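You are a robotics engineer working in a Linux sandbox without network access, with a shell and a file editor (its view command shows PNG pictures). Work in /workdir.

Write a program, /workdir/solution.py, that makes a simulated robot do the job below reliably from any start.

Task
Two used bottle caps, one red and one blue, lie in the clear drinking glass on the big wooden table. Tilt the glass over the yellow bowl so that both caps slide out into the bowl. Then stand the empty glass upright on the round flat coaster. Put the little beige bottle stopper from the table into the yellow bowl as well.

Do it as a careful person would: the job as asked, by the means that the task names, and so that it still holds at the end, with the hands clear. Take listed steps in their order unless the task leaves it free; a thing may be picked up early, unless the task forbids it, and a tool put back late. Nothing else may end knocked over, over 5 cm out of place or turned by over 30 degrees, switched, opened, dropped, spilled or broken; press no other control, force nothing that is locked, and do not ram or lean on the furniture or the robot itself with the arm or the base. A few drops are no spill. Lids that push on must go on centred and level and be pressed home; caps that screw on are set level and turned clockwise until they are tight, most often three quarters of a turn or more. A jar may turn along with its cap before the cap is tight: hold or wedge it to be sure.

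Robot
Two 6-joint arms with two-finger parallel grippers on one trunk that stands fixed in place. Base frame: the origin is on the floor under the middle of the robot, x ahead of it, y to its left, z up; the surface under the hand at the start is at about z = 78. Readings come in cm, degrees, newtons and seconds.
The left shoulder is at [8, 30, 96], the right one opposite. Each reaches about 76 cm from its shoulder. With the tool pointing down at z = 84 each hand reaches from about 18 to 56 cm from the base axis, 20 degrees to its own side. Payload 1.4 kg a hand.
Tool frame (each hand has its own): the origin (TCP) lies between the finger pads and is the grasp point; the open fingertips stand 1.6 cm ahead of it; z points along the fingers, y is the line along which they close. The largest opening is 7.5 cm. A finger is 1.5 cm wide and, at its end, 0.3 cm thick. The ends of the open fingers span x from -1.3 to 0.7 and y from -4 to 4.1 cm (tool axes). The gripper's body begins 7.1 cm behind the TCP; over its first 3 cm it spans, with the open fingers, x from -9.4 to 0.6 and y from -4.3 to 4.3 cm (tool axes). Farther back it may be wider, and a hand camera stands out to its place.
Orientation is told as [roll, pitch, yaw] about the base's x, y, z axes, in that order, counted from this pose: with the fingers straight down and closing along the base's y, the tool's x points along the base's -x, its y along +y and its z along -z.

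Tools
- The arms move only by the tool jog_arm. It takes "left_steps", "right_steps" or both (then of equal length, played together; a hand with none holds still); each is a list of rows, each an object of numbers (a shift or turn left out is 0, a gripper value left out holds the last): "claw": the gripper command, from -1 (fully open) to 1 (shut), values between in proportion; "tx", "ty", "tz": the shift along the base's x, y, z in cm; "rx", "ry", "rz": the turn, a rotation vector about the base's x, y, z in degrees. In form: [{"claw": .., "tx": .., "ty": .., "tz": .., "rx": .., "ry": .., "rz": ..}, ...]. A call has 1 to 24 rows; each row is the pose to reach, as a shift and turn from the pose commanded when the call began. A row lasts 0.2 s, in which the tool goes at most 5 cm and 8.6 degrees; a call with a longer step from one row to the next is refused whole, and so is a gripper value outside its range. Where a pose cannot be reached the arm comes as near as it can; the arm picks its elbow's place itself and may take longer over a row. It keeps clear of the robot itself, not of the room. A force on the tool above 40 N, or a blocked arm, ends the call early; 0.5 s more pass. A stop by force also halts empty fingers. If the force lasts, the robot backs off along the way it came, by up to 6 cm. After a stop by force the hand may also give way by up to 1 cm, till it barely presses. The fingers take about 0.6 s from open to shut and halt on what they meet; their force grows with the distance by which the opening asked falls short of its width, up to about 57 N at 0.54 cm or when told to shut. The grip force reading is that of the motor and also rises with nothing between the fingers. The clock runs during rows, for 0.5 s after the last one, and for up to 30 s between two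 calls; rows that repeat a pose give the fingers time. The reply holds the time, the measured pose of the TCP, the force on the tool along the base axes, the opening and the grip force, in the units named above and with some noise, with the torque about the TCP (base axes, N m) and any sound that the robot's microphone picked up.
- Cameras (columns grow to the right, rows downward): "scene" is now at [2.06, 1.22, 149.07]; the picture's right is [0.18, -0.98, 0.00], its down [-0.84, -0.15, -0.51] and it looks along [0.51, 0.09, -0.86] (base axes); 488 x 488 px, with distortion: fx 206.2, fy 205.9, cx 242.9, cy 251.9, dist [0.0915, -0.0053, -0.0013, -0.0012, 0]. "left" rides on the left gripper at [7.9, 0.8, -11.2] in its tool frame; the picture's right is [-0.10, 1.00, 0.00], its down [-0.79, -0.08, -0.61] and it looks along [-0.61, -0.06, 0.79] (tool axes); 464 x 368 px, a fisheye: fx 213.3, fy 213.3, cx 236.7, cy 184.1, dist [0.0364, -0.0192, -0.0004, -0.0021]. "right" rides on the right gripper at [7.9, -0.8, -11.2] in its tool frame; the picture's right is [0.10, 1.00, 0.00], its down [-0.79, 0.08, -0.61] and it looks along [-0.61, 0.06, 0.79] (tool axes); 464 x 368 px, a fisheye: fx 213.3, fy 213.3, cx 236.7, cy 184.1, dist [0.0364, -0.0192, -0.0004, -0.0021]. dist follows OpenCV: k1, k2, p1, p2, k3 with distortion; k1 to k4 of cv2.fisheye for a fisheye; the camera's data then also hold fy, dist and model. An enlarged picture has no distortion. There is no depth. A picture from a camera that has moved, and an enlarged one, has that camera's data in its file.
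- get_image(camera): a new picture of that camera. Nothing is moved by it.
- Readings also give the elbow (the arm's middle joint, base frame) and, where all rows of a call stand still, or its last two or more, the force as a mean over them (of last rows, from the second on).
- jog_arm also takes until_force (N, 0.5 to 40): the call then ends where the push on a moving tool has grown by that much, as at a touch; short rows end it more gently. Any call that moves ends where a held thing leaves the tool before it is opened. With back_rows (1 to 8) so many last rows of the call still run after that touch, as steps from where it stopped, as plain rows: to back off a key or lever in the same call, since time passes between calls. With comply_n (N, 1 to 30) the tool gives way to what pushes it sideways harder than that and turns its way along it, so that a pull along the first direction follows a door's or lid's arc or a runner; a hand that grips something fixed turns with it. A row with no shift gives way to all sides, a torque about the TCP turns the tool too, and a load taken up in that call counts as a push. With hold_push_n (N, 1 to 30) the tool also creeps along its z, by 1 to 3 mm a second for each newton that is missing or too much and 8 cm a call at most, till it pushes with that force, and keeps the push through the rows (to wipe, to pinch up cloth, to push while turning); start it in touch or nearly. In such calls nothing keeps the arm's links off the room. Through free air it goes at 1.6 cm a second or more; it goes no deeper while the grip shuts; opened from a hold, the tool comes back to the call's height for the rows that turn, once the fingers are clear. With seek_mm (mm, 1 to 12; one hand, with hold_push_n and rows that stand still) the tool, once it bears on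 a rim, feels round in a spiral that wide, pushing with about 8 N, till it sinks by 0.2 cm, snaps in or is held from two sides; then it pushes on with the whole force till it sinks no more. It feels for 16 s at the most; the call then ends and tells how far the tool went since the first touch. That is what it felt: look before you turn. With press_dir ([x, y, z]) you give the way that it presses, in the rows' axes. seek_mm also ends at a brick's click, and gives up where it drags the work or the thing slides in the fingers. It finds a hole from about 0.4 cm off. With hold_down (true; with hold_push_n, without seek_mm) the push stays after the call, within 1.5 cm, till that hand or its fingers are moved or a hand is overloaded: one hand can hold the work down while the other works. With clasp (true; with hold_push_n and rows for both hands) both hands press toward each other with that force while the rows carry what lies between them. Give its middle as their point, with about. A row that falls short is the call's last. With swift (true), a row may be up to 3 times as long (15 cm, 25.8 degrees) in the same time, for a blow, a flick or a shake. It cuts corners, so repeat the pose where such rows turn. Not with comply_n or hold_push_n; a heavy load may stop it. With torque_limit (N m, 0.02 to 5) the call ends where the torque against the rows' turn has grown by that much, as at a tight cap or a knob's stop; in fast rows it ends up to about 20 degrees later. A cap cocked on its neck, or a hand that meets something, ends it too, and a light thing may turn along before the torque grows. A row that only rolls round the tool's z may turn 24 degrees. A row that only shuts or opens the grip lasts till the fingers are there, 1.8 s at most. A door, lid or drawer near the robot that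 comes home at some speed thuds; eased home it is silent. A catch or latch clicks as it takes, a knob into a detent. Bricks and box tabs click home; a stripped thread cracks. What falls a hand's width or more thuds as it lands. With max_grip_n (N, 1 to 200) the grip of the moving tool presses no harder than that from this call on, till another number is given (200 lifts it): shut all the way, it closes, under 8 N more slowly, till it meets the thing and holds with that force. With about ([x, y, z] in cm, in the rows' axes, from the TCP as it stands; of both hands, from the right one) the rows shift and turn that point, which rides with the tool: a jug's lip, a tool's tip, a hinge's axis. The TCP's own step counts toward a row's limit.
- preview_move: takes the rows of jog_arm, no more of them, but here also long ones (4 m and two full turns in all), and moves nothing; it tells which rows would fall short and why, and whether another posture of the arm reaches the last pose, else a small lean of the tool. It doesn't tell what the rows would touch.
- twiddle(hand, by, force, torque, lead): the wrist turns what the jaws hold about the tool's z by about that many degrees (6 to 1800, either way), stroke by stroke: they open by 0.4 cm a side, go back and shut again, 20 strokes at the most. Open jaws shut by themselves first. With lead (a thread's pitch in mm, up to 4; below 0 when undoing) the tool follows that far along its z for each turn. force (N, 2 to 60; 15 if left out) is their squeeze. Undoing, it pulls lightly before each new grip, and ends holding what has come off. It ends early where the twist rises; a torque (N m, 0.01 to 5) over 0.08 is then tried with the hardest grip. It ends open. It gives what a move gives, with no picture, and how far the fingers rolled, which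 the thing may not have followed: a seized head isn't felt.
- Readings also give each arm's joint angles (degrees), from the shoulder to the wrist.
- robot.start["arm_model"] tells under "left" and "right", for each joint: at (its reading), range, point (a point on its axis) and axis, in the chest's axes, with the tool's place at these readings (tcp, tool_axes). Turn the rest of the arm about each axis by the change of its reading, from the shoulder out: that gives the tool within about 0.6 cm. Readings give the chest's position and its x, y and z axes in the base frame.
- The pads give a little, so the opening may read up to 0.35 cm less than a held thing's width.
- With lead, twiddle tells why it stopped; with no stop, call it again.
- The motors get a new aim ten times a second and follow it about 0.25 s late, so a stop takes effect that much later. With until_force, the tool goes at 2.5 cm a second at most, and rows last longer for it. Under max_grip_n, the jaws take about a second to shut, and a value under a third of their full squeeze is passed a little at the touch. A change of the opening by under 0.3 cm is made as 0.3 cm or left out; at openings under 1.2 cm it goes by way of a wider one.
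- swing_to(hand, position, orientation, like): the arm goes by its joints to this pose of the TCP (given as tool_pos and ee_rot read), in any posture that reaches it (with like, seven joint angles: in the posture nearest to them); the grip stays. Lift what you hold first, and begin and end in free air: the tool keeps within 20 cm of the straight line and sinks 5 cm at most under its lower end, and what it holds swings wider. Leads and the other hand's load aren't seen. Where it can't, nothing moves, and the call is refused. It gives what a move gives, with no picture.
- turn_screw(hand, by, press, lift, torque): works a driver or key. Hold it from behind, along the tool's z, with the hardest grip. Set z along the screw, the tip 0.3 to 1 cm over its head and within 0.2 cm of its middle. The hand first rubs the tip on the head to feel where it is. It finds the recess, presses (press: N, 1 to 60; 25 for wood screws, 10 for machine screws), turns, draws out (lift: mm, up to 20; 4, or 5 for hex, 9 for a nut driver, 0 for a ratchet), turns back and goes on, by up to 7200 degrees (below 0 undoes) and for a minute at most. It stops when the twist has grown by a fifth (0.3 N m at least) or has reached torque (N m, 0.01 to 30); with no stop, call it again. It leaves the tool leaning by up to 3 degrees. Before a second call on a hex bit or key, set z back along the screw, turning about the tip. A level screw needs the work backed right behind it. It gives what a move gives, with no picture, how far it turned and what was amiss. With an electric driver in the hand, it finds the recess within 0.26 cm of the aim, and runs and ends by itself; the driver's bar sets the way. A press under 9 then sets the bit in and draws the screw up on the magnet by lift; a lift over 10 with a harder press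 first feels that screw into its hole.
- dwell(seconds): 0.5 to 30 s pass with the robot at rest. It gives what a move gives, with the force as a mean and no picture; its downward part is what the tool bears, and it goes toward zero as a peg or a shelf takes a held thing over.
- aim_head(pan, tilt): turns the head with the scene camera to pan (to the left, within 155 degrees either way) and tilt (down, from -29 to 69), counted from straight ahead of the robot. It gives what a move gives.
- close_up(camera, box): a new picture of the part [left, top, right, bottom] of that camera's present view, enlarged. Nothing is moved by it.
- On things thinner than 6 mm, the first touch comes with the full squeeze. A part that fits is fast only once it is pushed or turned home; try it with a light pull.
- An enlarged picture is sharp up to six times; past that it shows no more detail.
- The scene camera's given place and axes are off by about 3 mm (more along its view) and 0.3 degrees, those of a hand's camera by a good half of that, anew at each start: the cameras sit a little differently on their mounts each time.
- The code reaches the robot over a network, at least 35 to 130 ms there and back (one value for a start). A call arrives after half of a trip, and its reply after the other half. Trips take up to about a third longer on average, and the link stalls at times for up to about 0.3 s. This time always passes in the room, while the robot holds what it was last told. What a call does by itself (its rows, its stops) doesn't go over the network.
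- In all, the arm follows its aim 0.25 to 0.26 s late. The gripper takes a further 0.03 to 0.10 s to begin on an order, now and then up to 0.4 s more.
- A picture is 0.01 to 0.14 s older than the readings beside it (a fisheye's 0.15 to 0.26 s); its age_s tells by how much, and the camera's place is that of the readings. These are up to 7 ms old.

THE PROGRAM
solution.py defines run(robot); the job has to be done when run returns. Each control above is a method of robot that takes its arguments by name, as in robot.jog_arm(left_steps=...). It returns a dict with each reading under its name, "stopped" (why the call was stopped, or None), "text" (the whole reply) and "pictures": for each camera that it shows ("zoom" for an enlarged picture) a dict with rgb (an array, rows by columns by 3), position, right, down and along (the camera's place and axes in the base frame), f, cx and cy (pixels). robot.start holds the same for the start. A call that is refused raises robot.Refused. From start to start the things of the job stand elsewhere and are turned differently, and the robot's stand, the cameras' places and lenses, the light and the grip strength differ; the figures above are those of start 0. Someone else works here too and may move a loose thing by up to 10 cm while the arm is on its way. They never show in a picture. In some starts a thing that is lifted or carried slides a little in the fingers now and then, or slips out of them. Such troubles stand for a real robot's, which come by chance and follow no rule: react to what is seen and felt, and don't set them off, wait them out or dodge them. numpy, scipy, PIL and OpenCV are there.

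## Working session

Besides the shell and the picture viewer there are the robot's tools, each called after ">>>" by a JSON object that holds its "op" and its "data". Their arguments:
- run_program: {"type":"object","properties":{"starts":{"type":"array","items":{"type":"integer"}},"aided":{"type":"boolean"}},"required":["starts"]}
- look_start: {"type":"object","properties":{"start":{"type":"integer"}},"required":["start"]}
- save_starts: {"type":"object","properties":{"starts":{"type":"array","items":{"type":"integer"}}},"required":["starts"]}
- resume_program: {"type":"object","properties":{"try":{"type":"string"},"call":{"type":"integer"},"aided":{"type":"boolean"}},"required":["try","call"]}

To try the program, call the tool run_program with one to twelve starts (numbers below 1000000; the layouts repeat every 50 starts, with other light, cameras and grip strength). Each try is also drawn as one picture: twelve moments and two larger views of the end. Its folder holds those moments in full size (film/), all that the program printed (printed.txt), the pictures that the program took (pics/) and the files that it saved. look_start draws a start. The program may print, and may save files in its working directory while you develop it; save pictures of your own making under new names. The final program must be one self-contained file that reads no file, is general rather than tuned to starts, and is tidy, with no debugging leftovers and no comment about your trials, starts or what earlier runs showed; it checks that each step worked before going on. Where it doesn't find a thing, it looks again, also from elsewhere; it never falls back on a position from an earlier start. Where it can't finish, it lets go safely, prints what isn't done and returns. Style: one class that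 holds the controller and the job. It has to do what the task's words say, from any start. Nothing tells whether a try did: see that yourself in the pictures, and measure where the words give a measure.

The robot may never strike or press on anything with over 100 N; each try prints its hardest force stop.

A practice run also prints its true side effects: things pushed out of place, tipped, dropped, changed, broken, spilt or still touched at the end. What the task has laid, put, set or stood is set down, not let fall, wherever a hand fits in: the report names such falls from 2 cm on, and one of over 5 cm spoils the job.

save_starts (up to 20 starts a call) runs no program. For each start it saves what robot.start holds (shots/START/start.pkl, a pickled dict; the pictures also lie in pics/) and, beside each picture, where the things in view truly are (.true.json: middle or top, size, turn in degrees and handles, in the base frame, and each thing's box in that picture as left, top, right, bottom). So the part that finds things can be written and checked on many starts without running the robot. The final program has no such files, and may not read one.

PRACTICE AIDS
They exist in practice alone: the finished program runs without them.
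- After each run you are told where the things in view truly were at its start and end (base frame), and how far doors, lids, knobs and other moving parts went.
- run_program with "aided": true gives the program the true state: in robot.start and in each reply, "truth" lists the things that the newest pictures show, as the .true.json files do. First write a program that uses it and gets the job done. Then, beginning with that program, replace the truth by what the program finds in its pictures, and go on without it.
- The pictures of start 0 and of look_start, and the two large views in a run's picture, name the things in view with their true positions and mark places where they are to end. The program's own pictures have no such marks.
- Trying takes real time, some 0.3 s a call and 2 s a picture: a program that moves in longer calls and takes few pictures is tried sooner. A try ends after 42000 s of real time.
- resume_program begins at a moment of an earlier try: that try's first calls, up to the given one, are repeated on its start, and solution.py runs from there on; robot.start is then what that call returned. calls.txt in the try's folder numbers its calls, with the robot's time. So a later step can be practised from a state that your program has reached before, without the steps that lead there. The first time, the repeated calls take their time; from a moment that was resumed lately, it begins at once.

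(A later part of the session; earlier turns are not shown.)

```bash
cd /workdir; sed -n 480,900p main.py
```

```text
def fit_camera(picture, pairs, tolerance):
    """The camera's pose that most pairs agree with, and how many do."""
    start = picture["pose"]
    local = apply(np.linalg.inv(start), pairs[:, :3])
    score = pairs[:, 6]

    def misses(change):
        pose = displaced(start, change)
        return (through({"pose": pose}, apply(pose, local), TABLE) - pairs[:, 3:6])[:, :2]

    base = misses(np.zeros(6))
    slope = np.stack([(misses(0.01 * e) - base) / 0.01 for e in np.eye(6)], -1)
    prior = np.array([0.06] * 3 + [0.025] * 3)
    random, guesses = np.random.default_rng(0), []
    for _ in range(300):
        chosen = random.choice(len(pairs), 3, replace=False)
        a = slope[chosen].reshape(-1, 6)
        guesses.append(-np.linalg.solve(a.T @ a + np.diag(prior ** 2), a.T @ base[chosen].ravel()))
    guess = max(guesses, key=lambda g: score @ np.exp(-((base + slope @ g) ** 2).sum(1) / tolerance ** 2))
    change = least_squares(lambda c: np.r_[(misses(c) * score[:, None]).ravel(), 0.1 * prior * c],
                           guess, loss="cauchy", f_scale=tolerance / 4).x
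    return displaced(start, change), int((np.linalg.norm(misses(change), axis=1) < tolerance).sum())


def register(pattern, picture):
    """The true pose of the camera that took a picture of the table, or None."""
    for nod in (0, 4, -4, 8, -8):
        trial = dict(picture, pose=picture["pose"] @ turn("x", nod))
        for search, step, tolerance in ((28, 14, 0.5), (12, 14, 0.3), (5, 11, 0.2)):
            pairs = match_grain(pattern, trial, search, step)
            if len(pairs) < 8:
                break
            trial["pose"], agreeing = fit_camera(trial, pairs, tolerance)
        else:
            if agreeing >= max(14, 0.6 * len(pairs)):
                return trial["pose"]
    return None


def upright_hold(pitch, height, ahead):
    """The pose in the tool frame of a standing thing that a hand takes from behind.

    The fingers point down by pitch, and the thing's axis passes `ahead` of the TCP at `height`.
    """
    return np.linalg.inv(shift(z=height) @ turn("y", 90 + pitch) @ shift(z=-ahead))


def station(pose, way):
    """The tool's pose moved by (ahead, up), where ahead is level and goes the way of the fingers."""
    forward = turn("z", facing(pose))[:2, 0]
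    return shift(*np.copysign(1, forward @ pose[:2, 2]) * way[0] * forward, way[1]) @ pose


def facing(pose):
    return np.degrees(np.arctan2(-pose[0, 1], pose[1, 1]))


# The ways to hold a thing, the best first.
HOLDS = {
    "glass": [upright_hold(33, 4.2, 0.5), upright_hold(40, 3.6, 0.9), upright_hold(27, 5.5, 0.4)],
    "cork": [upright_hold(pitch, 2.4, 0.4) for pitch in (68, 58, 80, 49)],
    **dict.fromkeys(CAPS, [upright_hold(pitch, height, 1.4) @ shift(-past)
                           for pitch, height, past in ((80, 0.1, 0.1), (68, 0.2, 0.4), (56, 0.3, 0.5))]),
}
LYING_HOLDS = [upright_hold(pitch, 1.1, 1.0) for pitch in (68, 58, 80, 50)]
# Holds for a fallen glass: those in which it can be stood up, some of them with the hand
# upside down, and then those in which it can only be laid round.
FALLEN_HOLDS = [turn("z", roll) @ upright_hold(pitch, height, 0.5) for roll, pitch, height in (
    (0, 33, 4.2), (180, 36, 5.5), (0, 27, 5.5), (180, 43, 4.5), (180, 52, 4.0),
    (0, -5, 4.6), (0, -20, 4.6), (0, -33, 4.6), (0, -44, 4.6), (0, 10, 4.6))]
# Stations of the hand about the pose in which it grips or lets go.
WAYS = {
    "glass": {"above": (-9, 10), "before": (-9.5, 3), "close": (-6, 1.8), "near": (-3.5, 1),
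              "over": (0, 2.5), "lifted": (-1, 8), "at": (0, 0)},
    "fallen glass": {"above": (-2, 10), "before": (-1, 8), "close": (0, 6), "near": (0, 4.5),
                     "over": (0, 2.5), "at": (0, 0)},
    **dict.fromkeys(("cork", *CAPS), {"above": (-2, 11), "before": (0, 7), "close": (0, 4),
                                      "near": (0, 2.5), "over": (0, 2), "at": (0, 0)}),
}
# Opening around a thing, the grip's force, and the widths between which it is in the fingers.
GRIPS = {"cork": (5.2, 20, 1.5, 4.2), **dict.fromkeys(CAPS, (5.0, 10, 2.2, 3.6)),
         **dict.fromkeys(("glass", "fallen glass"), (OPENING, 40, 5.0, 6.9))}
# The tilt at which the caps lie safe, and how far short of the bowl's middle the lip stays.
POUR_START, POUR_LEAD = 58, 3.0
# How many steps are tried in all.
ROUNDS = 16


class Job:
    """The controller of the two arms, and the job done with it."""

    def __init__(self, robot):
        self.robot = robot
        self.state = robot.start
        self.arm = {hand: self.measure_arm(hand) for hand in HANDS}
        self.command = {hand: self.joints(hand) for hand in HANDS}
        self.heading = {hand: np.zeros(6) for hand in HANDS}
        self.trim = {hand: np.zeros(6) for hand in HANDS}
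        self.error = {hand: np.zeros(6) for hand in HANDS}
        self.held = {hand: None for hand in HANDS}
        self.hold = {hand: np.eye(4) for hand in HANDS}
        self.width = {hand: 0.0 for hand in HANDS}
        self.gripped_at = {}
        self.places = {}
        self.lying = {}
        self.inside = {"bowl": set(), "glass": set(CAPS)}
        self.view = None
        self.pattern = None

    # ------------------------------------------------------------ kinematics

    def measure_arm(self, hand):
        """Link lengths and joint ranges, from the arm's model."""
        model = self.state["arm_model"][hand]
        at = np.delete(model["at"], 2)
        base, shoulder, elbow, wrist, swivel, roll = np.delete(model["point"], 2, axis=0)
        pointing = np.array(model["axis"][6])
        centre = roll + pointing * ((swivel - roll) @ pointing)
        forearm = wrist - elbow
        return {
            "side": 1 if hand == "left" else -1,
            "base": np.r_[base[:2], shoulder[2]] + self.state["chest position"],
            "lengths": [np.linalg.norm((shoulder - base)[:2]), np.linalg.norm(elbow - shoulder),
                        np.linalg.norm(forearm), np.linalg.norm(centre - wrist)],
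            "bend": at[1] + at[2] - np.degrees(np.arctan2(np.linalg.norm(forearm[:2]), forearm[2])),
            "tool": np.array(model["tool_axes"]) @ (model["tcp"] - centre),
            "range": np.delete(model["range"], 2, axis=0).T,
        }

    def chain(self, hand, q):
        """The poses of the elbow, the two wrist joints and the tool at these joint angles."""
        arm = self.arm[hand]
        offset, upper, fore, link = arm["lengths"]
        elbow = (shift(*arm["base"]) @ turn("z", -arm["side"] * q[0]) @ shift(offset)
                 @ turn("y", q[1]) @ shift(z=upper))
        wrist = elbow @ turn("y", q[2] - arm["bend"]) @ shift(z=fore)
        swivel = wrist @ turn("y", q[3] + arm["bend"]) @ shift(z=link)
        tool = (swivel @ turn("x", arm["side"] * (90 - q[4])) @ turn("z", -arm["side"] * q[5])
                @ shift(*arm["tool"]))
        return elbow, wrist, swivel, tool

    def pose_at(self, hand, q):
        """Where the tool truly is when the joints read q."""
        return displaced(self.chain(hand, q)[3], self.error[hand])

    def solve(self, hand, pose, margin=0.5):
        """The joint readings that bring the tool truly to pose, or None."""
        arm = self.arm[hand]
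        offset, upper, fore, link = arm["lengths"]
        pose = displaced(pose, -self.error[hand])
        centre = apply(pose, -arm["tool"]) - arm["base"]
        azimuth = np.degrees(np.arctan2(centre[1], centre[0]))
        m = turn("z", -azimuth) @ pose
        pitch = (np.arctan2(m[0, 2], m[2, 2]) + np.pi / 4) % (2 * np.pi) - np.pi / 4
        out = np.hypot(*centre[:2]) - offset - link * np.sin(pitch)
        up = centre[2] - link * np.cos(pitch)
        cosine = (out ** 2 + up ** 2 - upper ** 2 - fore ** 2) / (2 * upper * fore)
        if abs(cosine) > np.cos(np.radians(6 + 3 * margin)):
            return None
        fold = np.arccos(cosine)
        q2 = np.degrees(np.arctan2(out, up) - np.arctan2(fore * np.sin(fold), upper + fore * cosine))
        q3 = np.degrees(fold) + arm["bend"]
        q = np.array([-arm["side"] * azimuth, q2, q3, np.degrees(pitch) - q2 - q3,
                      90 + arm["side"] * np.degrees(np.arcsin(np.clip(m[1, 2], -1, 1))),
                      -arm["side"] * np.degrees(np.arctan2(m[1, 0], m[1, 1]))])
        return q if self.leeway(hand, q) >= margin else None

    def leeway(self, hand, q):
        low, high = self.arm[hand]["range"]
        return min((q - low).min(), (high - q).min())

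    def joints(self, hand):
        return np.delete(self.state[hand + "_joint angles"], 2)

    def read_pose(self, hand):
        roll, pitch, yaw = self.state[hand + "_ee_rot"]
        return (shift(*self.state[hand + "_tool_pos"]) @ turn("z", yaw) @ turn("y", pitch)
                @ turn("x", roll) @ turn("y", 180))

    def pose(self, hand):
        return displaced(self.read_pose(hand), self.error[hand])

    def gap(self, hand):
        return self.state[hand + "_finger_gap"]

    # ------------------------------------------------------------ motion

    def jog(self, hand, commands, gap=None, **options):
        """Send joint angles as rows of tool poses; a stop or a lost load ends the step."""
        for first in range(0, len(commands), 24):
            start = self.chain(hand, self.command[hand])[3]
            poses = [self.chain(hand, q)[3] for q in commands[first:first + 24]]
            claw = {} if gap is None else {"claw": float(1 - 2 * gap / OPENING)}
            rows = [dict(as_row(difference(start, pose)), **claw) for pose in poses]
            self.state = self.robot.jog_arm(**{hand + "_steps": rows}, **options)
            self.command[hand] = commands[first + len(rows) - 1]
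            if self.state["stopped"] or "out of reach" in self.state["text"]:
                for halted in HANDS if self.state["stopped"] else [hand]:
                    self.command[halted] = self.joints(halted)
                    self.heading[halted], self.trim[halted] = np.zeros(6), np.zeros(6)
            if self.held[hand] and self.gap(hand) < self.width[hand] - 1.2:
                name, self.held[hand] = self.held[hand], None
                raise RuntimeError(f"the {name} slipped out of the {hand} hand")
            miss = difference(poses[-1], self.read_pose(hand))
            if self.state["stopped"] or np.linalg.norm(miss[:3]) > 5 or np.linalg.norm(miss[3:]) > 12:
                raise RuntimeError(f"the {hand} arm was held up: {self.state['stopped'] or 'it left its path'}")

    def lead(self, hand, q):
        """By how much the command has to lead joint readings, for friction and sag."""
        height = self.chain(hand, q)[3][2, 3]
        levers = np.array([self.chain(hand, q + np.degrees(0.01) * e)[3][2, 3] - height for e in np.eye(6)]) / 0.01
        sag = SAG * levers * (self.held[hand] == "glass")
        return self.trim[hand] + sag + (FRICTION + DRAG * abs(levers)) * self.heading[hand]

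    def follow(self, hand, path, gap=None):
        """Go through joint readings."""
        low, high = self.arm[hand]["range"]
        last, commands = self.joints(hand), [self.command[hand]]
        for q in path:
            moving = abs(q - last) > 0.12
            self.heading[hand] = np.where(moving, np.sign(q - last), self.heading[hand])
            last = np.where(moving, q, last)
            aim = np.clip(q + self.lead(hand, q), low + 0.2, high - 0.2)
            change = difference(self.chain(hand, commands[-1])[3], self.chain(hand, aim)[3])
            commands += list(np.linspace(commands[-1], aim, row_count(change, 4.4, 7.6) + 1)[1:])
        self.jog(hand, commands[1:] + commands[-1:], gap)

    def through_poses(self, hand, poses):
        path = [self.solve(hand, pose) for pose in poses]
        if any(q is None for q in path):
            raise RuntimeError(f"a pose is out of the {hand} arm's reach")
        self.follow(hand, path)

    def line_to(self, hand, goal, step=1.5):
        """Poses on the straight line from the tool's pose to the goal."""
        start = self.pose(hand)
        change = difference(start, goal)
        return [displaced(start, change * s) for s in np.linspace(0, 1, row_count(change, step, 3 * step) + 1)[1:]]

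    def line(self, hand, goal, step=1.5):
        self.through_poses(hand, self.line_to(hand, goal, step))

    def settle(self, hand, goal, tolerance):
        """Take out what friction has left between the readings and the goal."""
        for _ in range(4):
            miss = difference(self.pose(hand), goal)
            target = self.solve(hand, goal)
            if target is None or (np.linalg.norm(miss[:3]) < tolerance and np.linalg.norm(miss[3:]) < 1.5):
                return
            short = target - self.joints(hand)
            self.trim[hand] = np.clip(self.trim[hand] + 0.8 * short * (abs(short) > 0.12), -1.2, 1.2)
            self.follow(hand, [target])

    def align(self, hand, goal, tolerance=0.2):
        """Bring the tool to a pose near by, going by what the hand's camera last showed."""
        miss = difference(self.pose(hand), goal)
        if np.linalg.norm(miss[:3]) > 0.5 or np.linalg.norm(miss[3:]) > 2:
            self.line(hand, goal, 0.8)
        self.settle(hand, goal, tolerance)

    def swing(self, hand, goal, gap=None):
        """Go to joint readings on an arc that stays clear of the things and above the bowl's rim."""
        start = self.joints(hand)
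        ends = min(self.headroom(hand, q) for q in (start, goal))
        samples = [self.chain(hand, q)[3] for q in np.linspace(start, goal, 13)]
        count = sum(row_count(12 * difference(a, b), 2.6, 5) for a, b in zip(samples, samples[1:])) // 12
        shares = (1 - np.cos(np.linspace(0, np.pi, count + 3)[1:])) / 2
        for rise in range(0, 25, 4):
            path = [start + (goal - start) * s + np.array([0, -rise, 0, 0, 0, 0]) * np.sin(np.pi * s)
                    for s in shares]
            if min(self.headroom(hand, q) for q in path) >= min(ends - 0.3, 2.0):
                break
        self.trim[hand] = np.zeros(6)
        self.follow(hand, path, gap)

    def travel(self, hand, goal, gap=None):
        """Go by the joints to a pose in free air."""
        target = self.solve(hand, goal)
        if target is None:
            raise RuntimeError(f"a pose is out of the {hand} arm's reach")
        self.swing(hand, target, gap)

    def rise(self, hand):
        """Lift the hand and its load above the things, drawing back where the reach ends."""
        pose = self.pose(hand)
        lift = TABLE + SOLIDS["bowl"][2] + 2.5 - apply(pose, self.load_points(hand))[:, 2].min()
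        if lift > 0.5:
            inward = self.arm[hand]["base"][:2] - pose[:2, 3]
            for back in (0, 2, 4, 7):
                goal = shift(*inward * back / np.linalg.norm(inward), lift) @ pose
                if self.solve(hand, goal, 1.5) is not None:
                    return self.line(hand, goal, 1.2)

    def park(self, hand):
        """Take the arm out of the head camera's view of the table."""
        if abs(self.joints(hand) - PARKED).max() > 5:
            self.rise(hand)
            self.swing(hand, PARKED)

    def set_fingers(self, hand, gap, **options):
        self.jog(hand, [self.command[hand]] * 3, gap, **options)

    # ------------------------------------------------------------ clearance

    def load_points(self, hand):
        """Points on the hand and on what it holds, in the tool frame."""
        if not self.held[hand]:
            return hand_points(OPENING)
        return np.vstack([hand_points(round(self.width[hand], 1)),
                          apply(self.hold[hand], solid_points(self.held[hand], 6, 16))])

    def clearance(self, points, without=()):
        """The least distance of points from the things on the table."""
        return min([distance_to(name, place, points).min()
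                    for name, place in self.places.items() if name not in without] + [20.0])

    def headroom(self, hand, q):
        points = apply(self.pose_at(hand, q), self.load_points(hand))
        return min(self.clearance(points, [self.held[hand]]), points[:, 2].min() - TABLE - SOLIDS["bowl"][2])

    # ------------------------------------------------------------ seeing

    def prepared(self, picture):
        return dict(picture, pose=camera_pose(picture), **layers(picture))

    def close_up(self, centre, radius):
        """An enlarged picture of the head camera that shows a place and so much around it."""
        corners = [np.array(centre) + [x, y, 0] for x in (-radius, radius) for y in (-radius, radius)]
        pixels = project(self.view, corners)
        rows, columns = self.view["rgb"].shape[:2]
        side = int(np.clip(np.ptp(pixels, axis=0).max(), 60, min(rows, columns)))
        middle = (pixels.min(axis=0) + pixels.max(axis=0)) / 2
        left, top = np.clip(middle - side / 2, 0, [columns - side, rows - side]).astype(int).tolist()
        reply = self.robot.close_up(camera="scene", box=[left, top, left + side, top + side])
        return self.prepared(reply["pictures"]["zoom"])

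    def survey(self):
        """With the arms out of the way, map the table's grain and find the things."""
        for hand in HANDS:
            self.park(hand)
        if self.view is None:
            self.state = self.robot.aim_head(pan=0, tilt=55)
            self.view = self.prepared(self.robot.get_image(camera="scene")["pictures"]["scene"])
        centres = [np.array([52.0, y, TABLE]) for y in (32, 0, -32)]
        pictures = [self.close_up(centre, 23) for centre in centres]
        grid = level_grid(MAP_CORNER, MAP_SIZE, TABLE)
        seen = [sample(p, cv2.erode(p["wood"].astype(np.uint8), np.ones((5, 5))), grid) > 0.99 for p in pictures]
        total = sum(grain(sample(p, p["grey"], grid), valid) for p, valid in zip(pictures, seen))
        self.pattern = (total / np.maximum(sum(seen), 1)).astype(np.float32)
        self.places, self.lying = {}, {}
        self.take_stock(pictures, centres)
        if self.missing():
            self.search()

    def missing(self):
        """The things that are neither seen, nor held, nor known to be in the bowl or the glass."""
        known = {*self.places, *self.held.values(), *self.inside["bowl"], *self.inside["glass"]}
        if known & {"glass", "fallen glass"}:
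            known |= {"glass", "fallen glass"}
        return [name for name in SOLIDS if name not in known]

    def take_stock(self, pictures, centres):
        """Note where these pictures show the missing things: on the table, in the bowl or in the glass."""
        def within(vessel, holds, name):
            return vessel in self.places and any(holds(p, self.places[vessel], name) for p in pictures)

        for name in SOLIDS:
            if name not in self.missing():
                continue
            loose = name in ("fallen glass", "cork", *CAPS)
            taken = [(self.places[vessel], radius) for vessel, radius in (("bowl", 6.5), ("glass", 3.3))
                     if loose and vessel in self.places]
            fits = [(*find(p, name, c, 32, taken=taken), p) for p, c in zip(pictures, centres)]
            fits = [(score, place, direction) for score, place, direction, picture in fits
                    if score > FOUND[name] and (not loose or on_table(picture, place))
                    and all(np.linalg.norm(place - middle) > radius for middle, radius in taken)]
            if fits:
                _, self.places[name], self.lying[name] = max(fits, key=lambda fit: fit[0])
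                if name == "fallen glass":
                    self.inside["glass"].clear()
            elif name in ("cork", *CAPS) and within("bowl", bowl_holds, name):
                self.inside["bowl"].add(name)
            elif name in CAPS and within("glass", glass_holds, name):
                self.inside["glass"].add(name)

    def search(self):
        """Look for missing things from above, with the hands' cameras."""
        for hand in HANDS:
            for azimuth in (0, 25, 50, -20):
                if self.missing() and not self.held[hand]:
                    self.swing(hand, np.r_[azimuth, LOOKOUT])
                    picture = self.sight(hand)
                    if picture["sure"]:
                        self.take_stock([picture], [np.r_[self.pose(hand)[:2, 3], TABLE]])
            self.park(hand)

    def sight(self, hand):
        """Take a picture with the hand's camera; learn where the hand truly is, and a glass in it."""
        picture = self.prepared(self.robot.get_image(camera=hand)["pictures"][hand])
        read = self.read_pose(hand)
        mount = np.linalg.inv(read) @ picture["pose"]
        picture["pose"] = self.pose(hand) @ mount
        found = register(self.pattern, picture)
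        picture["sure"] = False
        if found is not None:
            error = difference(read, found @ np.linalg.inv(mount))
            if np.linalg.norm(error[:3]) < 4 and np.linalg.norm(error[3:]) < 14:
                self.error[hand] = error
                picture.update(pose=found, sure=True)
        if self.held[hand] == "glass" and self.hold[hand][0, 2] < 0:
            slide = glass_slide(picture, self.pose(hand) @ self.hold[hand])
            if abs(slide) > 0.8:
                self.hold[hand] = self.hold[hand] @ shift(z=slide)
        return picture

    def held_by_rim(self, hand):
        """Whether the glass has slid down so far that little of it is left above the fingers."""
        return np.linalg.inv(self.hold[hand])[2, 3] > SOLIDS["glass"][2] - 2.6

    def look(self, hand, name):
        """The place and direction of a thing now, by the hand's camera or the head's; or None.
```

```bash
cd /workdir; sed -n 900,1320p main.py
```

```text
        """The place and direction of a thing now, by the hand's camera or the head's; or None.

        A thing that is partly hidden can't be measured, but may be recognised where it was.
        """
        last, lay = self.places[name], self.lying[name]
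        picture = self.sight(hand)
        if picture["sure"] and name != "glass":
            score, place, direction = find(picture, name, last, 12, lay is not None)
            measured, recognised, near = (0.5, 0.1, 2.0) if name == "bowl" else (FOUND[name], 0.3, 0.6)
            if score > measured:
                return place, direction
            if score > recognised and np.linalg.norm(place - last) < near:
                return last, lay
        overhead = self.close_up(last + [0, 0, SOLIDS[name][2] / 2], 14)
        score, place, direction = find(overhead, name, last, 12, lay is not None)
        if score > FOUND[name]:
            return place, direction
        return (last, None) if name == "glass" and glass_is_at(picture, last) else None

    def follow_up(self, hand, name, way, hidden):
        """Look for a thing from a station and note its place; tell whether a new plan is needed.

        `hidden` gathers the stations from which it can't be seen though it has not moved.
        """
        last, lay, hold = self.places[name], self.lying[name], self.hold[hand]
        found = self.look(hand, name)
        if found is None and way not in hidden:
            self.survey()
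            self.require(name)
            if np.linalg.norm(self.places[name] - last) < 1.0:
                hidden.add(way)
            return True
        if found is not None:
            self.places[name], self.lying[name] = found
        lies = self.lying[name]
        half, play = (180, 7) if name == "fallen glass" else (45, 20)
        turned = lay != lies and (None in (lay, lies) or abs((lies - lay + half) % (2 * half) - half) > play)
        if turned or np.linalg.norm(self.places[name] - last) > 1.2 or self.hold[hand] is not hold:
            self.rise(hand)
            return True
        return False

    def require(self, *names):
        missing = [name for name in names if name not in self.places]
        if missing:
            raise RuntimeError("not found: " + ", ".join(missing))

    # ------------------------------------------------------------ planning

    def choose(self, hand, name, options, gap, wanted=3.0):
        """The cheapest of (cost, pose) whose stations the arm reaches with room to spare, or None.

        Where a fallen glass lies against the cork or a cap, the hand may brush them.
        """
        best, least = None, np.inf
        brushed = ["cork", *CAPS] if name == "fallen glass" else []
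        for cost, pose in sorted(options, key=lambda option: option[0]):
            stations = [station(pose, way) for way in WAYS[name].values()]
            if cost < least and all(self.solve(hand, s, 3) is not None for s in stations):
                points = np.vstack([apply(s, hand_points(gap)) for s in stations])
                cost += 2.5 * max(0.0, wanted - self.clearance(points, [name, "coaster"]))
                if (cost < least and self.clearance(points, [name, "coaster", *brushed]) > 0.6
                        and points[:, 2].min() > TABLE - 0.3 and not self.spills(hand, self.solve(hand, stations[0]))):
                    best, least = pose, cost
        return best

    def spills(self, hand, goal):
        """Whether a held glass would tip too far on the way to these joint readings."""
        if self.held[hand] != "glass":
            return False
        tilts = [tilt_of(self.pose_at(hand, q) @ self.hold[hand]) for q in np.linspace(self.joints(hand), goal, 12)]
        return max(tilts) > max(POUR_START + 10, tilts[0] + 4)

    def swings(self, hand, place):
        """Level frames at a place, turned from the arm's own direction, each with its cost."""
        outward = place[:2] - self.arm[hand]["base"][:2]
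        bearing = np.degrees(np.arctan2(outward[1], outward[0]))
        return [(abs(swing) / 25, shift(*place) @ turn("z", bearing + swing)) for swing in range(-90, 91, 6)]

    def plan(self, hand, name, place, holds, direction=None):
        """The tool's pose for having a thing at place in one of these holds, or None.

        A thing that lies in a direction is taken across or along it.
        """
        frames = self.swings(hand, place)
        if direction is not None:
            frames = [(cost, frame) for cost, frame in frames if abs((facing(frame) - direction + 45) % 90 - 45) < 7]
        options = [(cost + 1.2 * rank, frame @ np.linalg.inv(hold))
                   for cost, frame in frames for rank, hold in enumerate(holds)]
        return self.choose(hand, name, options, GRIPS[name][0])

    def plan_grip(self, hand, name):
        place, direction = self.places[name], self.lying[name]
        if name == "fallen glass":
            poses = [fallen_pose(place, direction) @ np.linalg.inv(hold) for hold in FALLEN_HOLDS]
            return self.choose(hand, name, list(enumerate(poses)), OPENING, 1.5)
        return self.plan(hand, name, place, HOLDS[name] if direction is None else LYING_HOLDS, direction)

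    def plan_rest(self, hand, spot):
        """The tool's pose with the held thing on the table; a fallen glass points its mouth at the robot."""
        name, hold = self.held[hand], self.hold[hand]
        if name != "fallen glass":
            return self.plan(hand, name, spot, [hold])
        options = []
        for swing in range(-80, 81, 10):
            pose = shift(*spot) @ turn("z", 180 + swing) @ np.linalg.inv(hold)
            way = self.line_to(hand, station(pose, WAYS[name]["above"]))
            if all(self.solve(hand, on_the_way, 1.5) is not None for on_the_way in way):
                options.append((abs(swing) / 30, pose))
        return self.choose(hand, name, options, OPENING)

    def plan_into(self, hand, vessel):
        """The tool's pose with the held thing on the bowl's floor or just over the glass's mouth."""
        name, options = self.held[hand], []
        points = apply(self.hold[hand], solid_points(name))
        level, aheads = (BOWL_FLOOR, (0.0, 0.8, -0.8, -1.6)) if vessel == "bowl" else (SOLIDS[vessel][2] + 0.8, [0.0])
        level += self.places[vessel][2]
        for (cost, frame), pitch, ahead, drop in itertools.product(
                self.swings(hand, self.places[vessel])[10:-10], range(68, 32, -5), aheads, (0.0, 0.5, 1.0, 1.6, 2.4)):
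            pose = frame @ shift(ahead) @ turn("y", 90 + pitch) @ shift(*-points.mean(axis=0))
            pose[2, 3] += level + drop - apply(pose, points)[:, 2].min()
            if apply(pose, hand_points(0.0))[:, 2].min() > level + 0.2:
                options.append((cost + (68 - pitch) / 20 + abs(ahead) / 2 + 2 * drop, pose))
        return self.choose(hand, name, options, round(self.width[hand] + 1.5, 1), 1.6)

    def free_spots(self, name):
        """Places between the arms with room for a thing, the roomiest and most central first."""
        spots = [np.array([x, y, TABLE]) for x in np.arange(41.0, 60.0, 3) for y in np.arange(-15.0, 16.0, 3)]
        room = [min(self.clearance(spot + solid_points(name)), 6.0) for spot in spots]
        order = np.argsort([np.linalg.norm(s[:2] - [49, 0]) / 5 - r for s, r in zip(spots, room)])
        return [spots[k] for k in order if room[k] > 1.5]

    # ------------------------------------------------------------ taking and putting

    def approach(self, hand, name, target, planner, ways, gap=None):
        """Go through the stations of planner()'s pose, planning anew when the target has moved.

        Gives that pose as corrected by the last look, or None where the planner finds none.
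        """
        hidden = set()
        for _ in range(8):
            pose = planner()
            if pose is None:
                return None
            for way in ways:
                if way == "above" and self.held[hand] != "fallen glass":
                    self.travel(hand, station(pose, WAYS[name][way]), gap)
                else:
                    self.line(hand, station(pose, WAYS[name][way]))
                if target is None:
                    hold = self.hold[hand]
                    self.sight(hand)
                    if self.hold[hand] is not hold:
                        break
                    continue
                last = self.places[target]
                if self.follow_up(hand, target, way, hidden):
                    break
                pose = shift(*self.places[target] - last) @ pose
            else:
                return pose
        raise RuntimeError(f"the {target or name} doesn't stay where it was seen")

    def take(self, name, goal):
        """Grip and lift a thing with the hand nearest to the goal that reaches it; give that hand."""
        self.require(name, goal)
        opening, force, narrowest, widest = GRIPS[name]
        for hand in sorted(HANDS, key=lambda h: np.linalg.norm(self.places[goal] - self.arm[h]["base"])):
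            pose = self.approach(hand, name, name, lambda: self.plan_grip(hand, name),
                                 ("above", "before", "close"), opening)
            if pose is not None:
                break
            self.park(hand)
        else:
            raise RuntimeError(f"the {name} is out of reach")
        self.line(hand, station(pose, WAYS[name]["near"]), 1.0)
        self.settle(hand, station(pose, WAYS[name]["near"]), 0.3)
        self.line(hand, pose, 0.7)
        if np.linalg.norm(difference(self.pose(hand), pose)[:3]) > 1.8:
            self.let_go(hand, name, opening)
            raise RuntimeError(f"something is in the {hand} hand's way to the {name}")
        self.sight(hand)
        self.align(hand, pose, 0.25)
        if name in CAPS:
            self.touch_down(hand, pose, 1.0)
        self.set_fingers(hand, 0.0, max_grip_n=force)
        if not narrowest < self.gap(hand) < widest:
            self.let_go(hand, name, opening)
            raise RuntimeError(f"the {hand} hand missed the {name}")
        self.hold[hand] = np.linalg.inv(self.pose(hand)) @ shift(*self.places.pop(name)) @ turn("z", facing(pose))
        self.hold[hand][1, 3] = 0.0
        self.held[hand], self.width[hand], self.gripped_at[hand] = name, self.gap(hand), pose
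        self.rise(hand)
        return hand

    def put(self, hand, target, planner):
        """Set the held thing down with the tool at planner()'s pose; tell whether there was one."""
        name = self.held[hand]
        pose = self.approach(hand, name, target, planner, ("above", "over"))
        if pose is None:
            return False
        self.align(hand, station(pose, WAYS[name]["over"]), 0.3)
        self.touch_down(hand, pose, 0.3 if target in self.inside else 2.5)
        if target not in self.inside:
            self.places[name] = (pose @ self.hold[hand])[:3, 3]
        self.let_go(hand, name, min(self.width[hand] + 1.5, OPENING))
        return True

    def touch_down(self, hand, rest, beyond):
        """Lower the hand in small steps until it no longer follows."""
        heights = [self.pose(hand)[2, 3] - rest[2, 3]]
        for aim in np.arange(heights[0] - 0.3, -beyond, -0.3):
            self.through_poses(hand, [shift(z=aim) @ rest])
            heights.append(self.pose(hand)[2, 3] - rest[2, 3])
            behind = heights[-1] - aim
            stalled = len(heights) > 2 and heights[-3] - heights[-1] < 0.22
            if stalled and behind > (0.4 if heights[-1] < 0.5 else 1.0):
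                break

    def let_go(self, hand, name, opening):
        """Open the fingers and draw the hand off the thing."""
        self.held[hand] = None
        self.set_fingers(hand, opening)
        self.line(hand, station(self.pose(hand), WAYS[name]["before"]), 1.0)
        self.rise(hand)

    def set_aside(self, hand):
        """Put the held thing on the table: where the other hand can take it too, anywhere, or where it was."""
        name, other = self.held[hand], HANDS[1 - HANDS.index(hand)]
        for shared, spot in itertools.product((True, False), self.free_spots(name)):
            if shared and name in HOLDS and self.plan(other, name, spot, HOLDS[name][:1]) is None:
                continue
            if self.put(hand, None, lambda: self.plan_rest(hand, spot)):
                return
        self.put(hand, None, lambda: self.gripped_at[hand])

    # ------------------------------------------------------------ pouring

    def pour_pose(self, hand, side, azimuth, tilt, above=0.0):
        """The tool's pose with the glass tilted over the bowl, as low as the hand allows.

        The glass tips towards azimuth, over the point of its lip that lies `side` degrees round
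        from the one farthest from the hand.
        """
        _, radius, height = SOLIDS["glass"]
        lip = self.hold[hand] @ turn("z", side) @ shift(radius, 0, height)
        pose = (shift(*self.places["bowl"]) @ turn("z", azimuth) @ shift(-POUR_LEAD)
                @ turn("y", tilt) @ np.linalg.inv(lip))
        points = apply(pose, self.load_points(hand))
        floor = np.full(len(points), TABLE + above)
        for name, place in self.places.items():
            apart = np.linalg.norm(points[:, :2] - place[:2], axis=1) - SOLIDS[name][1]
            floor = np.maximum(floor, place[2] + SOLIDS[name][2] - 3 * np.maximum(apart - 1.5, 0))
        return shift(z=(floor + 1.7 - points[:, 2]).max()) @ pose

    def plan_pour(self, hand, deepest):
        """The side and azimuth of the lowest pour that the arm can do to this tilt, or None."""
        start, options = self.joints(hand), []
        for side, azimuth in itertools.product(range(-70, 71, 10), range(0, 360, 10)):
            path = []
            for tilt in (deepest, 98, 80, POUR_START):
                pose = self.pour_pose(hand, side, azimuth, tilt, 7.0 * (tilt == POUR_START))
                q = self.solve(hand, pose, 3)
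                if q is None:
                    break
                links = np.array([link[:3, 3] for link in self.chain(hand, q)[:3]])
                if min(self.clearance(links), links[:, 2].min() - TABLE) < 6.5:
                    break
                path.append((q, apply(pose @ self.hold[hand], [0, 0, SOLIDS["glass"][2]])[2]))
            else:
                leeway = min(min(self.leeway(hand, q), (q[2] - self.arm[hand]["bend"] - 6) / 3) for q, _ in path)
                cost = (path[1][1] + 0.25 * max(0.0, 10 - leeway) + (abs(side) / 50) ** 3
                        + abs(path[-1][0] - start).max() / 60)
                options.append((cost, side, azimuth, [q for q, _ in path[::-1]]))
        for _, side, azimuth, path in sorted(options, key=lambda option: option[0])[:12]:
            if not self.spills(hand, path[0]) and self.allowed(hand, [start] + path):
                return side, azimuth
        return None

    def allowed(self, hand, corners):
        """Whether the robot would follow this path by the joints without falling short."""
        start = self.chain(hand, self.command[hand])[3]
        path = [q for a, b in zip(corners, corners[1:]) for q in np.linspace(a, b, 6)[1:]]
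        rows = [as_row(difference(start, self.chain(hand, q)[3])) for q in path]
        return "fall short" not in self.robot.preview_move(**{hand + "_steps": rows})["text"]

    def caps_in_glass(self, hand):
        """Whether the hand's camera shows a cap at the bottom of the held glass."""
        picture = self.sight(hand)
        bottom = silhouette(picture, apply(self.pose(hand) @ self.hold[hand], solid_points("glass", 4)[:48]))
        bottom &= ~silhouette(picture, self.places["bowl"] + solid_points("bowl") * [0.8, 0.8, 0.7])
        return max((picture[COLOUR[cap]] & bottom).sum() for cap in CAPS) > 60

    def pour(self, hand):
        """Tilt the held glass over the bowl until it is empty; tell whether this hand and hold can."""
        tilts, hidden = [116, 110, 105], set()
        self.sight(hand)
        for _ in range(8):
            if self.held_by_rim(hand):
                return False
            for deepest in tilts:
                choice = self.plan_pour(hand, deepest)
                if choice:
                    break
            else:
                return False
            self.travel(hand, self.pour_pose(hand, *choice, POUR_START, 7.5))
            if self.follow_up(hand, "bowl", "above", hidden):
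                continue
            self.line(hand, shift(z=0.8) @ self.pour_pose(hand, *choice, 72), 1.0)
            if self.follow_up(hand, "bowl", "over", hidden):
                continue
            self.align(hand, self.pour_pose(hand, *choice, 72), 0.5)
            path = [self.pour_pose(hand, *choice, tilt) for tilt in np.arange(74, deepest + 1, 1.5)]
            self.through_poses(hand, path)
            self.state = self.robot.dwell(seconds=1.0)
            self.through_poses(hand, [shift(z=0.8) @ pose for pose in path[::-2]])
            self.line(hand, self.pour_pose(hand, *choice, POUR_START, 7.5))
            if not self.caps_in_glass(hand):
                return True
            tilts = [min(deepest + 14, 140), deepest + 7, deepest]
        raise RuntimeError("the glass is not emptied over the bowl")

    # ------------------------------------------------------------ the job

    def empty_glass(self):
        hand = self.take("glass", "bowl")
        if self.pour(hand):
            self.inside["glass"].clear()
            self.stand_glass(hand)
        else:
            self.set_aside(hand)

    def right_glass(self):
        """Stand a fallen glass up; if the hand's hold doesn't allow that, lay it round for a better one."""
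        hand = self.take("fallen glass", "fallen glass")
        mouth = 180 * round((self.lying["fallen glass"] - facing(self.pose(hand))) / 180)
        upright = self.hold[hand] @ fallen_pose((0, 0, 0), mouth)
        if upright[2, 2] < -0.35:
            self.held[hand], self.hold[hand] = "glass", upright
        self.set_aside(hand)

    def stand_glass(self, hand=None):
        def planner():
            top = self.places["coaster"] + [0, 0, SOLIDS["coaster"][2]]
            return self.plan(hand, "glass", top, [self.hold[hand]])

        self.require("coaster")
        hand = hand or self.take("glass", "coaster")
        if not self.put(hand, "coaster", planner):
            self.set_aside(hand)

    def put_into(self, vessel, name):
        hand = self.take(name, vessel)
        if not self.put(hand, vessel, lambda: self.plan_into(hand, vessel)):
            self.set_aside(hand)

    def glass_on_coaster(self):
        """Whether the rim is where it would be with the glass in the coaster's middle; notes its place if near."""
        if not {"glass", "coaster"} <= set(self.places):
            return False
        rim = self.places["glass"] + [0, 0, SOLIDS["glass"][2]]
        foot = through(self.view, rim, rim[2] + SOLIDS["coaster"][2]) - [0, 0, SOLIDS["glass"][2]]
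        off = np.linalg.norm(foot[:2] - self.places["coaster"][:2])
        if off < SOLIDS["coaster"][0]:
            self.places["glass"] = foot
        return off < 1.5

    def open_steps(self):
        """What the last survey shows as not done, in order: what is amiss, and the step that mends it."""
        steps = []
        if "fallen glass" in self.places:
            steps.append(("the glass lies on its side", self.right_glass))
        steps += [(f"the {cap} lies on the table", functools.partial(self.put_into, "glass", cap))
                  for cap in CAPS if cap in self.places]
        if self.inside["glass"]:
            steps.append(("the caps are not poured out", self.empty_glass))
        if not self.glass_on_coaster():
            steps.append(("the glass does not stand on the coaster", self.stand_glass))
        if "cork" not in self.inside["bowl"]:
            steps.append(("the cork is not in the bowl", functools.partial(self.put_into, "bowl", "cork")))
        return steps

    def free_hands(self):
        """Set down what is still held, and open the fingers clear of the things."""
        for hand in HANDS:
            self.rise(hand)
            if self.held[hand]:
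                self.set_aside(hand)
            elif self.gap(hand) < OPENING - 0.5:
                self.set_fingers(hand, OPENING)

    def attempt(self, step):
        """Do a step and tell whether it ran through."""
        try:
            step()
            return True
        except (RuntimeError, self.robot.Refused) as mishap:
            print(f"Mishap: {mishap}")
            return False

    def run(self):
        """Survey the table, do the first open step, and so on until none is left."""
        for rounds_left in range(ROUNDS, -1, -1):
            self.attempt(self.free_hands)
            if self.attempt(self.survey) and not any(self.held.values()):
                steps = self.open_steps()
                if not steps:
                    break
                if rounds_left:
                    self.attempt(steps[0][1])
        amiss = [text for text, _ in self.open_steps()]
        amiss += [f"the {cap} is not seen in the bowl" for cap in CAPS if cap in self.missing()]
        if amiss:
            print(f"Not done: {'; '.join(amiss)}.")
        else:
            print("Done: the caps and the cork are in the bowl, and the glass stands on the coaster.")


def run(robot):
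    Job(robot).run()
```

```bash
cd /workdir; cat devwrap.py; cat ends.py; cat ends2.py; cat slide.py; cat show.py; ls runs/021_start207 runs/021_start207/pics | head -80
```

```text
import pickle as _pk, traceback as _tb
_out=open('trace.txt','w')
def _f(a):
    if isinstance(a,np.ndarray):
        if a.shape==(4,4): return 'P'+str(a[:3,3].round(2).tolist())
        return str(a.round(2).tolist()) if a.size<8 else 'arr'
    if isinstance(a,(tuple,list)): return '('+','.join(_f(x) for x in a[:6])+')'
    if isinstance(a,dict): return 'pic' if 'rgb' in a else '{'+','.join(k+':'+_f(v) for k,v in a.items())+'}'
    if isinstance(a,(float,np.floating)): return f'{a:.2f}'
    return 'fn' if callable(a) else str(a)
class _Rec:
    def __init__(s,r): s._r=r; s.start=r.start; s.Refused=r.Refused; s.log=[('start',r.start,r.start)]; s.st=r.start; s.T={}; s.job=None
    def __getattr__(s,n):
        def call(**k):
            r=getattr(s._r,n)(**k)
            if 'left_tool_pos' in r: s.st=r
            r2=dict(r); r2['args']=k
            if s.job is not None: r2['job']=_pk.loads(_pk.dumps({a:getattr(s.job,a) for a in('error','held','hold','places','width')}))
            s.log.append((k.get('camera',n) if n=='get_image' else n,r2,s.st))
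            ex=[l for l in r['text'].split('\n') if 'reach' in l or 'sound' in l or 'short' in l or 'heard' in l]
            if r.get('stopped') or (ex and n!='preview_move') or 'short' in r['text']: print(len(s.log)-1,'!!',n,r.get('stopped'),ex,file=_out)
            for t in r.get('truth',[]):
                o=s.T.get(t['name']); 
                if 'cap' in t['name'] or 'bread' in t['name']: continue
                if o is None or np.linalg.norm(np.subtract(o,t['centre']))>0.4: print(len(s.log)-1,'   truth',t['name'],t['centre'],t.get('tilt'),file=_out); s.T[t['name']]=t['centre']
            return r
        return call
def run(robot):
    rec=_Rec(robot); job=Job(rec); rec.job=job
    def wrap(o,n,extra=None,pre=False):
        fn=getattr(o,n) if o is job else o[n]
        def w(*a,**k):
            if pre: print(len(rec.log)-1,'>>',n,*[_f(x) for x in a],file=_out)
            r=fn(*a,**k)
            if not pre or extra: print(len(rec.log)-1,'  ',n,*[_f(x) for x in a],'->',_f(r),extra(a,r) if extra else '',file=_out)
            return r
        if o is job: setattr(o,n,w)
        else: o[n]=w
    for n in TRACE_PRE:
        if hasattr(job,n): wrap(job,n,pre=True)
    wrap(job,'survey',lambda a,r:_f(job.places)+str(job.inside)+str({k:v for k,v in job.lying.items() if v is not None}),True)
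    wrap(job,'sight',lambda a,r:f"{r['sure']} {_f(job.error[a[0]])} gap {job.gap(a[0])}")
    wrap(job,'align',lambda a,r:_f(difference(a[1],job.pose(a[0]))))
    wrap(job,'touch_down',lambda a,r:_f(difference(a[1],job.pose(a[0]))))
    for n in TRACE_POST:
        if hasattr(job,n): wrap(job,n)
    for n in TRACE_FN:
        if n in globals(): wrap(globals(),n)
    try: job.run()
    except Exception: _tb.print_exc(file=_out); print(_tb.format_exc().strip().split('\n')[-1])
    finally: _out.flush(); _pk.dump(rec.log,open('log.pkl','wb'))
TRACE_PRE=['take','put','pour','set_aside','let_go','approach','search','free_hands']
TRACE_POST=['plan_pour','caps_in_glass','look','plan_into','glass_on_coaster']
TRACE_FN=['glass_is_at','glass_slide']
import sys,glob,pickle
import numpy as np,cv2,types
from main import *
from PIL import Image
ims=[]
for d in sorted(glob.glob(f'runs/{sys.argv[1]}_*'),key=lambda x:int(x.split('start')[-1])):
    log=pickle.load(open(d+'/log.pkl','rb')); b=[r['job']['places']['bowl'] for n,r,st in log if 'bowl' in r.get('job',{}).get('places',{})][-1]
    best=None
    for n,r,st in [l for l in log if l[0]=='close_up'][-4:]:
        p=r['pictures']['zoom']; p=dict(p,pose=camera_pose(p)); px=project(p,b+solid_points('bowl')*1.15)
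        m=min(px.min(),488-px.max())
        if best is None or m>0 or m>best[0]: best=(m,p,px)
    m,p,px=best; c=(px.min(0)+px.max(0))/2; w=int(np.ptp(px,axis=0).max())
    im=cv2.resize(cv2.getRectSubPix(p['rgb'],(w,w),tuple(map(float,c))),(240,240),interpolation=cv2.INTER_CUBIC)
    cv2.putText(im,d.split('start')[-1],(5,20),0,0.7,(0,255,0),2); ims.append(im)
while len(ims)%6: ims.append(ims[0]*0)
Image.fromarray(np.vstack([np.hstack(ims[i:i+6]) for i in range(0,len(ims),6)])).save('v/m0.png')
"""bowl crops from the last saved zoom pictures of plain runs: ends2.py NNN"""
import sys,glob,json
import numpy as np,cv2
from main import *
from PIL import Image
ims=[]
for d in sorted(glob.glob(f'runs/{sys.argv[1]}_*'),key=lambda x:int(x.split('start')[-1])):
    best=None
    for f in sorted(glob.glob(d+'/pics/*_zoom.png'))[-3:]:
        rgb=np.array(Image.open(f).convert('RGB')); y=layers({'rgb':rgb})['yellow']
        n,l,st,c=cv2.connectedComponentsWithStats(np.uint8(y))
        if n>1:
            k=1+st[1:,4].argmax()
            if best is None or st[k,4]>best[0]: best=(st[k,4],rgb,st[k])
    _,rgb,(x,y,w,h,_)=best; s=int(max(w,h)*1.2)
    im=cv2.resize(cv2.getRectSubPix(rgb,(s,s),(x+w/2,y+h/2)),(240,240),interpolation=cv2.INTER_CUBIC)
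    cv2.putText(im,d.split('start')[-1],(5,20),0,0.7,(0,255,0),2); ims.append(im)
while len(ims)%6: ims.append(ims[0]*0)
Image.fromarray(np.vstack([np.hstack(ims[i:i+6]) for i in range(0,len(ims),6)])).save('v/m0.png')
import sys,pickle,types,glob
from main import *
np.set_printoptions(linewidth=200,suppress=True,precision=1)
for d in sorted(glob.glob(f'runs/{sys.argv[1]}_*'),key=lambda x:int(x.split('start')[-1])):
    log=pickle.load(open(d+'/log.pkl','rb')); J=Job(types.SimpleNamespace(start=log[0][1])); T={};off=None;o=[]
    for k,(n,r,st) in enumerate(log[:-1]):
        for t in r.get('truth',[]): T[t['name'].split()[-1]]=t
        if off is None and 'glass' in r.get('job',{}).get('places',{}): off=np.r_[r['job']['places']['glass'][:2]-T['glass']['centre'][:2],0]
        if n in HANDS and r['job']['held'][n]:
            nm=r['job']['held'][n]; j=log[k+1][1]['job']; J.state=st; J.error=j['error']; G=J.pose(n)@j['hold'][n]; t=T[nm]
            e=G[:3,:3].T@(t['centre']+off-apply(G,[0,0,SOLIDS[nm][2]/2]))
            o.append(f"{k}{n[0]}{nm[0]} {e[0]:.1f},{e[2]:.1f} t{t['tilt']-tilt_of(G):.0f}{'*' if tilt_of(G)>30 else ''} |")
    print(d.split('start')[-1],*o)
import sys
from lib import *
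from PIL import Image
log=pickle.load(open(sys.argv[1]+'/log.pkl','rb')); tags=sys.argv[2].split(','); W=int(sys.argv[3]) if len(sys.argv)>3 else 4
sc=float(sys.argv[4]) if len(sys.argv)>4 else 1
ims=[]
for k,(n,r,st) in enumerate(log):
    if n in tags or str(k) in tags:
        for c in r['pictures'].values():
            im=np.zeros((488,488,3),np.uint8); a=c['rgb']; a=a[::-1,::-1] if a.shape[1]==464 else a; im[:a.shape[0],:a.shape[1]]=a
            cv2.putText(im,f'{k} {n}',(5,20),0,0.7,(0,255,0),2); ims.append(cv2.resize(im,None,fx=sc,fy=sc,interpolation=cv2.INTER_AREA))
while len(ims)%W: ims.append(ims[0]*0)
Image.fromarray(np.vstack([np.hstack(ims[i:i+W]) for i in range(0,len(ims),W)])).save('v/m0.png')
runs/021_start207:
calls.txt
film
film.png
log.pkl
pics
printed.txt
solution.py
trace.txt

runs/021_start207/pics:
000_left.json
000_left.png
000_right.json
000_right.png
000_scene.json
000_scene.png
005_scene.json
005_scene.png
006_zoom.json
006_zoom.png
007_zoom.json
007_zoom.png
008_zoom.json
008_zoom.png
012_left.json
012_left.png
013_zoom.json
013_zoom.png
015_left.json
015_left.png
016_zoom.json
016_zoom.png
019_left.json
019_left.png
020_zoom.json
020_zoom.png
023_left.json
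023_left.png
028_left.json
028_left.png
032_left.json
032_left.png
035_left.json
035_left.png
044_left.json
044_left.png
047_left.json
047_left.png
049_left.json
049_left.png
070_zoom.json
070_zoom.png
071_zoom.json
071_zoom.png
072_zoom.json
072_zoom.png
075_left.json
075_left.png
077_left.json
077_left.png
080_left.json
080_left.png
083_left.json
083_left.png
087_right.json
087_right.png
089_right.json
089_right.png
092_right.json
092_right.png
094_right.json
094_right.png
099_right.json
099_right.png
100_zoom.json
100_zoom.png
103_right.json
103_right.png
104_zoom.json
```

```bash
cd /workdir; python ends.py 021; for s in 207 208 20 210; do echo == $s; cat runs/021_start$s/printed.txt | tail -12; done; python slide.py 021
```

```text
== 207
Not done: the blue cap is not seen in the bowl.
== 208
Not done: the blue cap is not seen in the bowl.
== 20
Done: the caps and the cork are in the bowl, and the glass stands on the coaster.
== 210
Mishap: the glass slipped out of the left hand
Mishap: the fallen glass is out of reach
Done: the caps and the cork are in the bowl, and the glass stands on the coaster.
16 23lg -0.0,0.1 t1 | 26lg -0.0,0.0 t-4* | 28lg 0.0,-0.0 t-4* | 35lg 0.0,0.2 t-4* | 37lg 0.3,0.2 t4 | 39lg 0.3,0.2 t4 | 77rg -0.5,0.0 t3 | 81rg -0.5,0.1 t4 | 84rg -0.4,0.0 t3 | 122lc 0.3,-0.1 t0 | 124lc 0.3,-0.1 t-0 |
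20 26lg 0.2,-1.1 t1 | 29lg 0.1,-0.0 t1* | 31lg 0.1,-0.0 t1 | 33lg 0.1,0.0 t1 | 69lg 0.0,0.2 t1 | 72lg 0.1,0.2 t-1* | 74lg 0.0,0.2 t-2* | 81lg 0.4,0.3 t-4* | 83lg 0.3,0.4 t4 | 85lg 0.4,0.4 t5 | 120rg 0.0,0.1 t-0 | 122rg 0.0,0.1 t1 | 161lc 0.2,-0.2 t0 | 163lc 0.0,-0.3 t-0 |
24 24lg 0.2,-0.9 t0 | 27lg 0.1,-0.0 t-1* | 30lg 0.0,-0.0 t-0* | 32lg 0.0,-0.1 t-1* | 39lg 0.1,-0.0 t-1* | 41lg 0.3,0.6 t2 | 43lg 0.4,0.7 t2 | 76lc 0.0,0.1 t0 | 78lc 0.1,-0.1 t-0 |
67 24lg 0.0,0.0 t-0 | 27lg -0.0,0.1 t-0* | 29lg -0.1,0.2 t-0* | 36lg -0.0,0.3 t-3* | 38lg 0.1,0.2 t2 | 40lg 0.1,0.2 t3 | 75rg 0.2,0.1 t2 | 77rg 0.2,0.1 t2 | 117lc -0.1,-0.4 t-0 | 119lc -0.1,-0.3 t-0 |
102 23lg 0.1,0.1 t1 | 26lg 0.0,0.3 t-2* | 28lg -0.0,0.3 t-1* | 35lg 0.1,0.4 t-2* | 37lg 0.1,0.3 t1 | 39lg 0.1,0.1 t2 | 75rg -0.2,0.1 t2 | 78rg -0.3,0.1 t4 | 80rg -0.1,0.5 t3 | 113lc 0.1,-0.2 t0 | 115lc -0.0,-0.3 t-0 |
109 25lg 0.1,0.3 t1 | 28lg -0.0,0.2 t0* | 30lg -0.0,-1.0 t1* | 34lg 0.0,-0.1 t-0* | 37lg -0.3,0.2 t0* | 39lg -0.0,-1.2 t-0* | 42lg -0.0,-0.1 t-0* | 45lg -0.1,-0.1 t-0* | 47lg 0.0,-1.2 t-0* | 51lg 0.0,-1.1 t-0* | 53lg 0.0,-1.1 t0* | 60lg 0.0,0.0 t-0* | 62lg 0.2,0.3 t1 | 64lg 0.3,0.1 t2 | 102rg 0.1,0.3 t2 | 104rg 0.2,0.2 t1 | 142lc -0.0,0.2 t1 | 144lc -0.0,0.3 t0 |
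113 26lg 0.1,0.3 t0 | 29lg 0.4,0.6 t3* | 31lg 0.3,0.5 t3* | 38lg 0.6,0.7 t3* | 41lg 0.8,0.6 t2 | 43lg 0.9,0.5 t3 | 80rg -0.1,0.2 t0 | 82rg -0.0,0.1 t1 | 121lc -0.0,-0.1 t0 | 123lc 0.0,-0.1 t-0 |
207 24lg -0.3,0.1 t-1 | 27lg -0.3,0.0 t0* | 29lg -0.2,0.0 t0* | 36lg -0.2,0.0 t-0* | 38lg -0.2,0.1 t-0 | 40lg -0.3,0.1 t-0 | 96rg 0.2,-0.0 t2 | 98rg 0.2,0.0 t3 | 149lc 0.4,-0.4 t0 | 151lc 0.3,-0.4 t-0 |
208 23lg 0.0,0.1 t-0 | 26lg -0.0,-0.0 t-0* | 28lg 0.0,-0.1 t-0* | 37lg 0.1,0.0 t-1* | 39lg 0.1,0.1 t1 | 41lg 0.1,0.1 t1 | 95rg -0.1,0.2 t1 | 97rg -0.1,0.2 t2 | 146lc -0.0,0.2 t-0 | 148lc -0.3,-0.2 t-1 |
210 23lg -0.2,-0.1 t3 | 25lg -0.2,-0.0 t2 | 27lg -0.0,-0.1 t3 | 63lg 0.0,0.1 t-0 | 66lg -0.1,-0.1 t0* | 68lg -0.1,-0.2 t-0* | 101rg -0.0,0.3 t2 | 103rg -0.0,0.2 t2 | 141rg 0.2,0.0 t-0 | 143rg 0.3,0.0 t-0 | 173lc 0.0,0.0 t-0 | 175lc 0.0,-0.1 t-1 |
```

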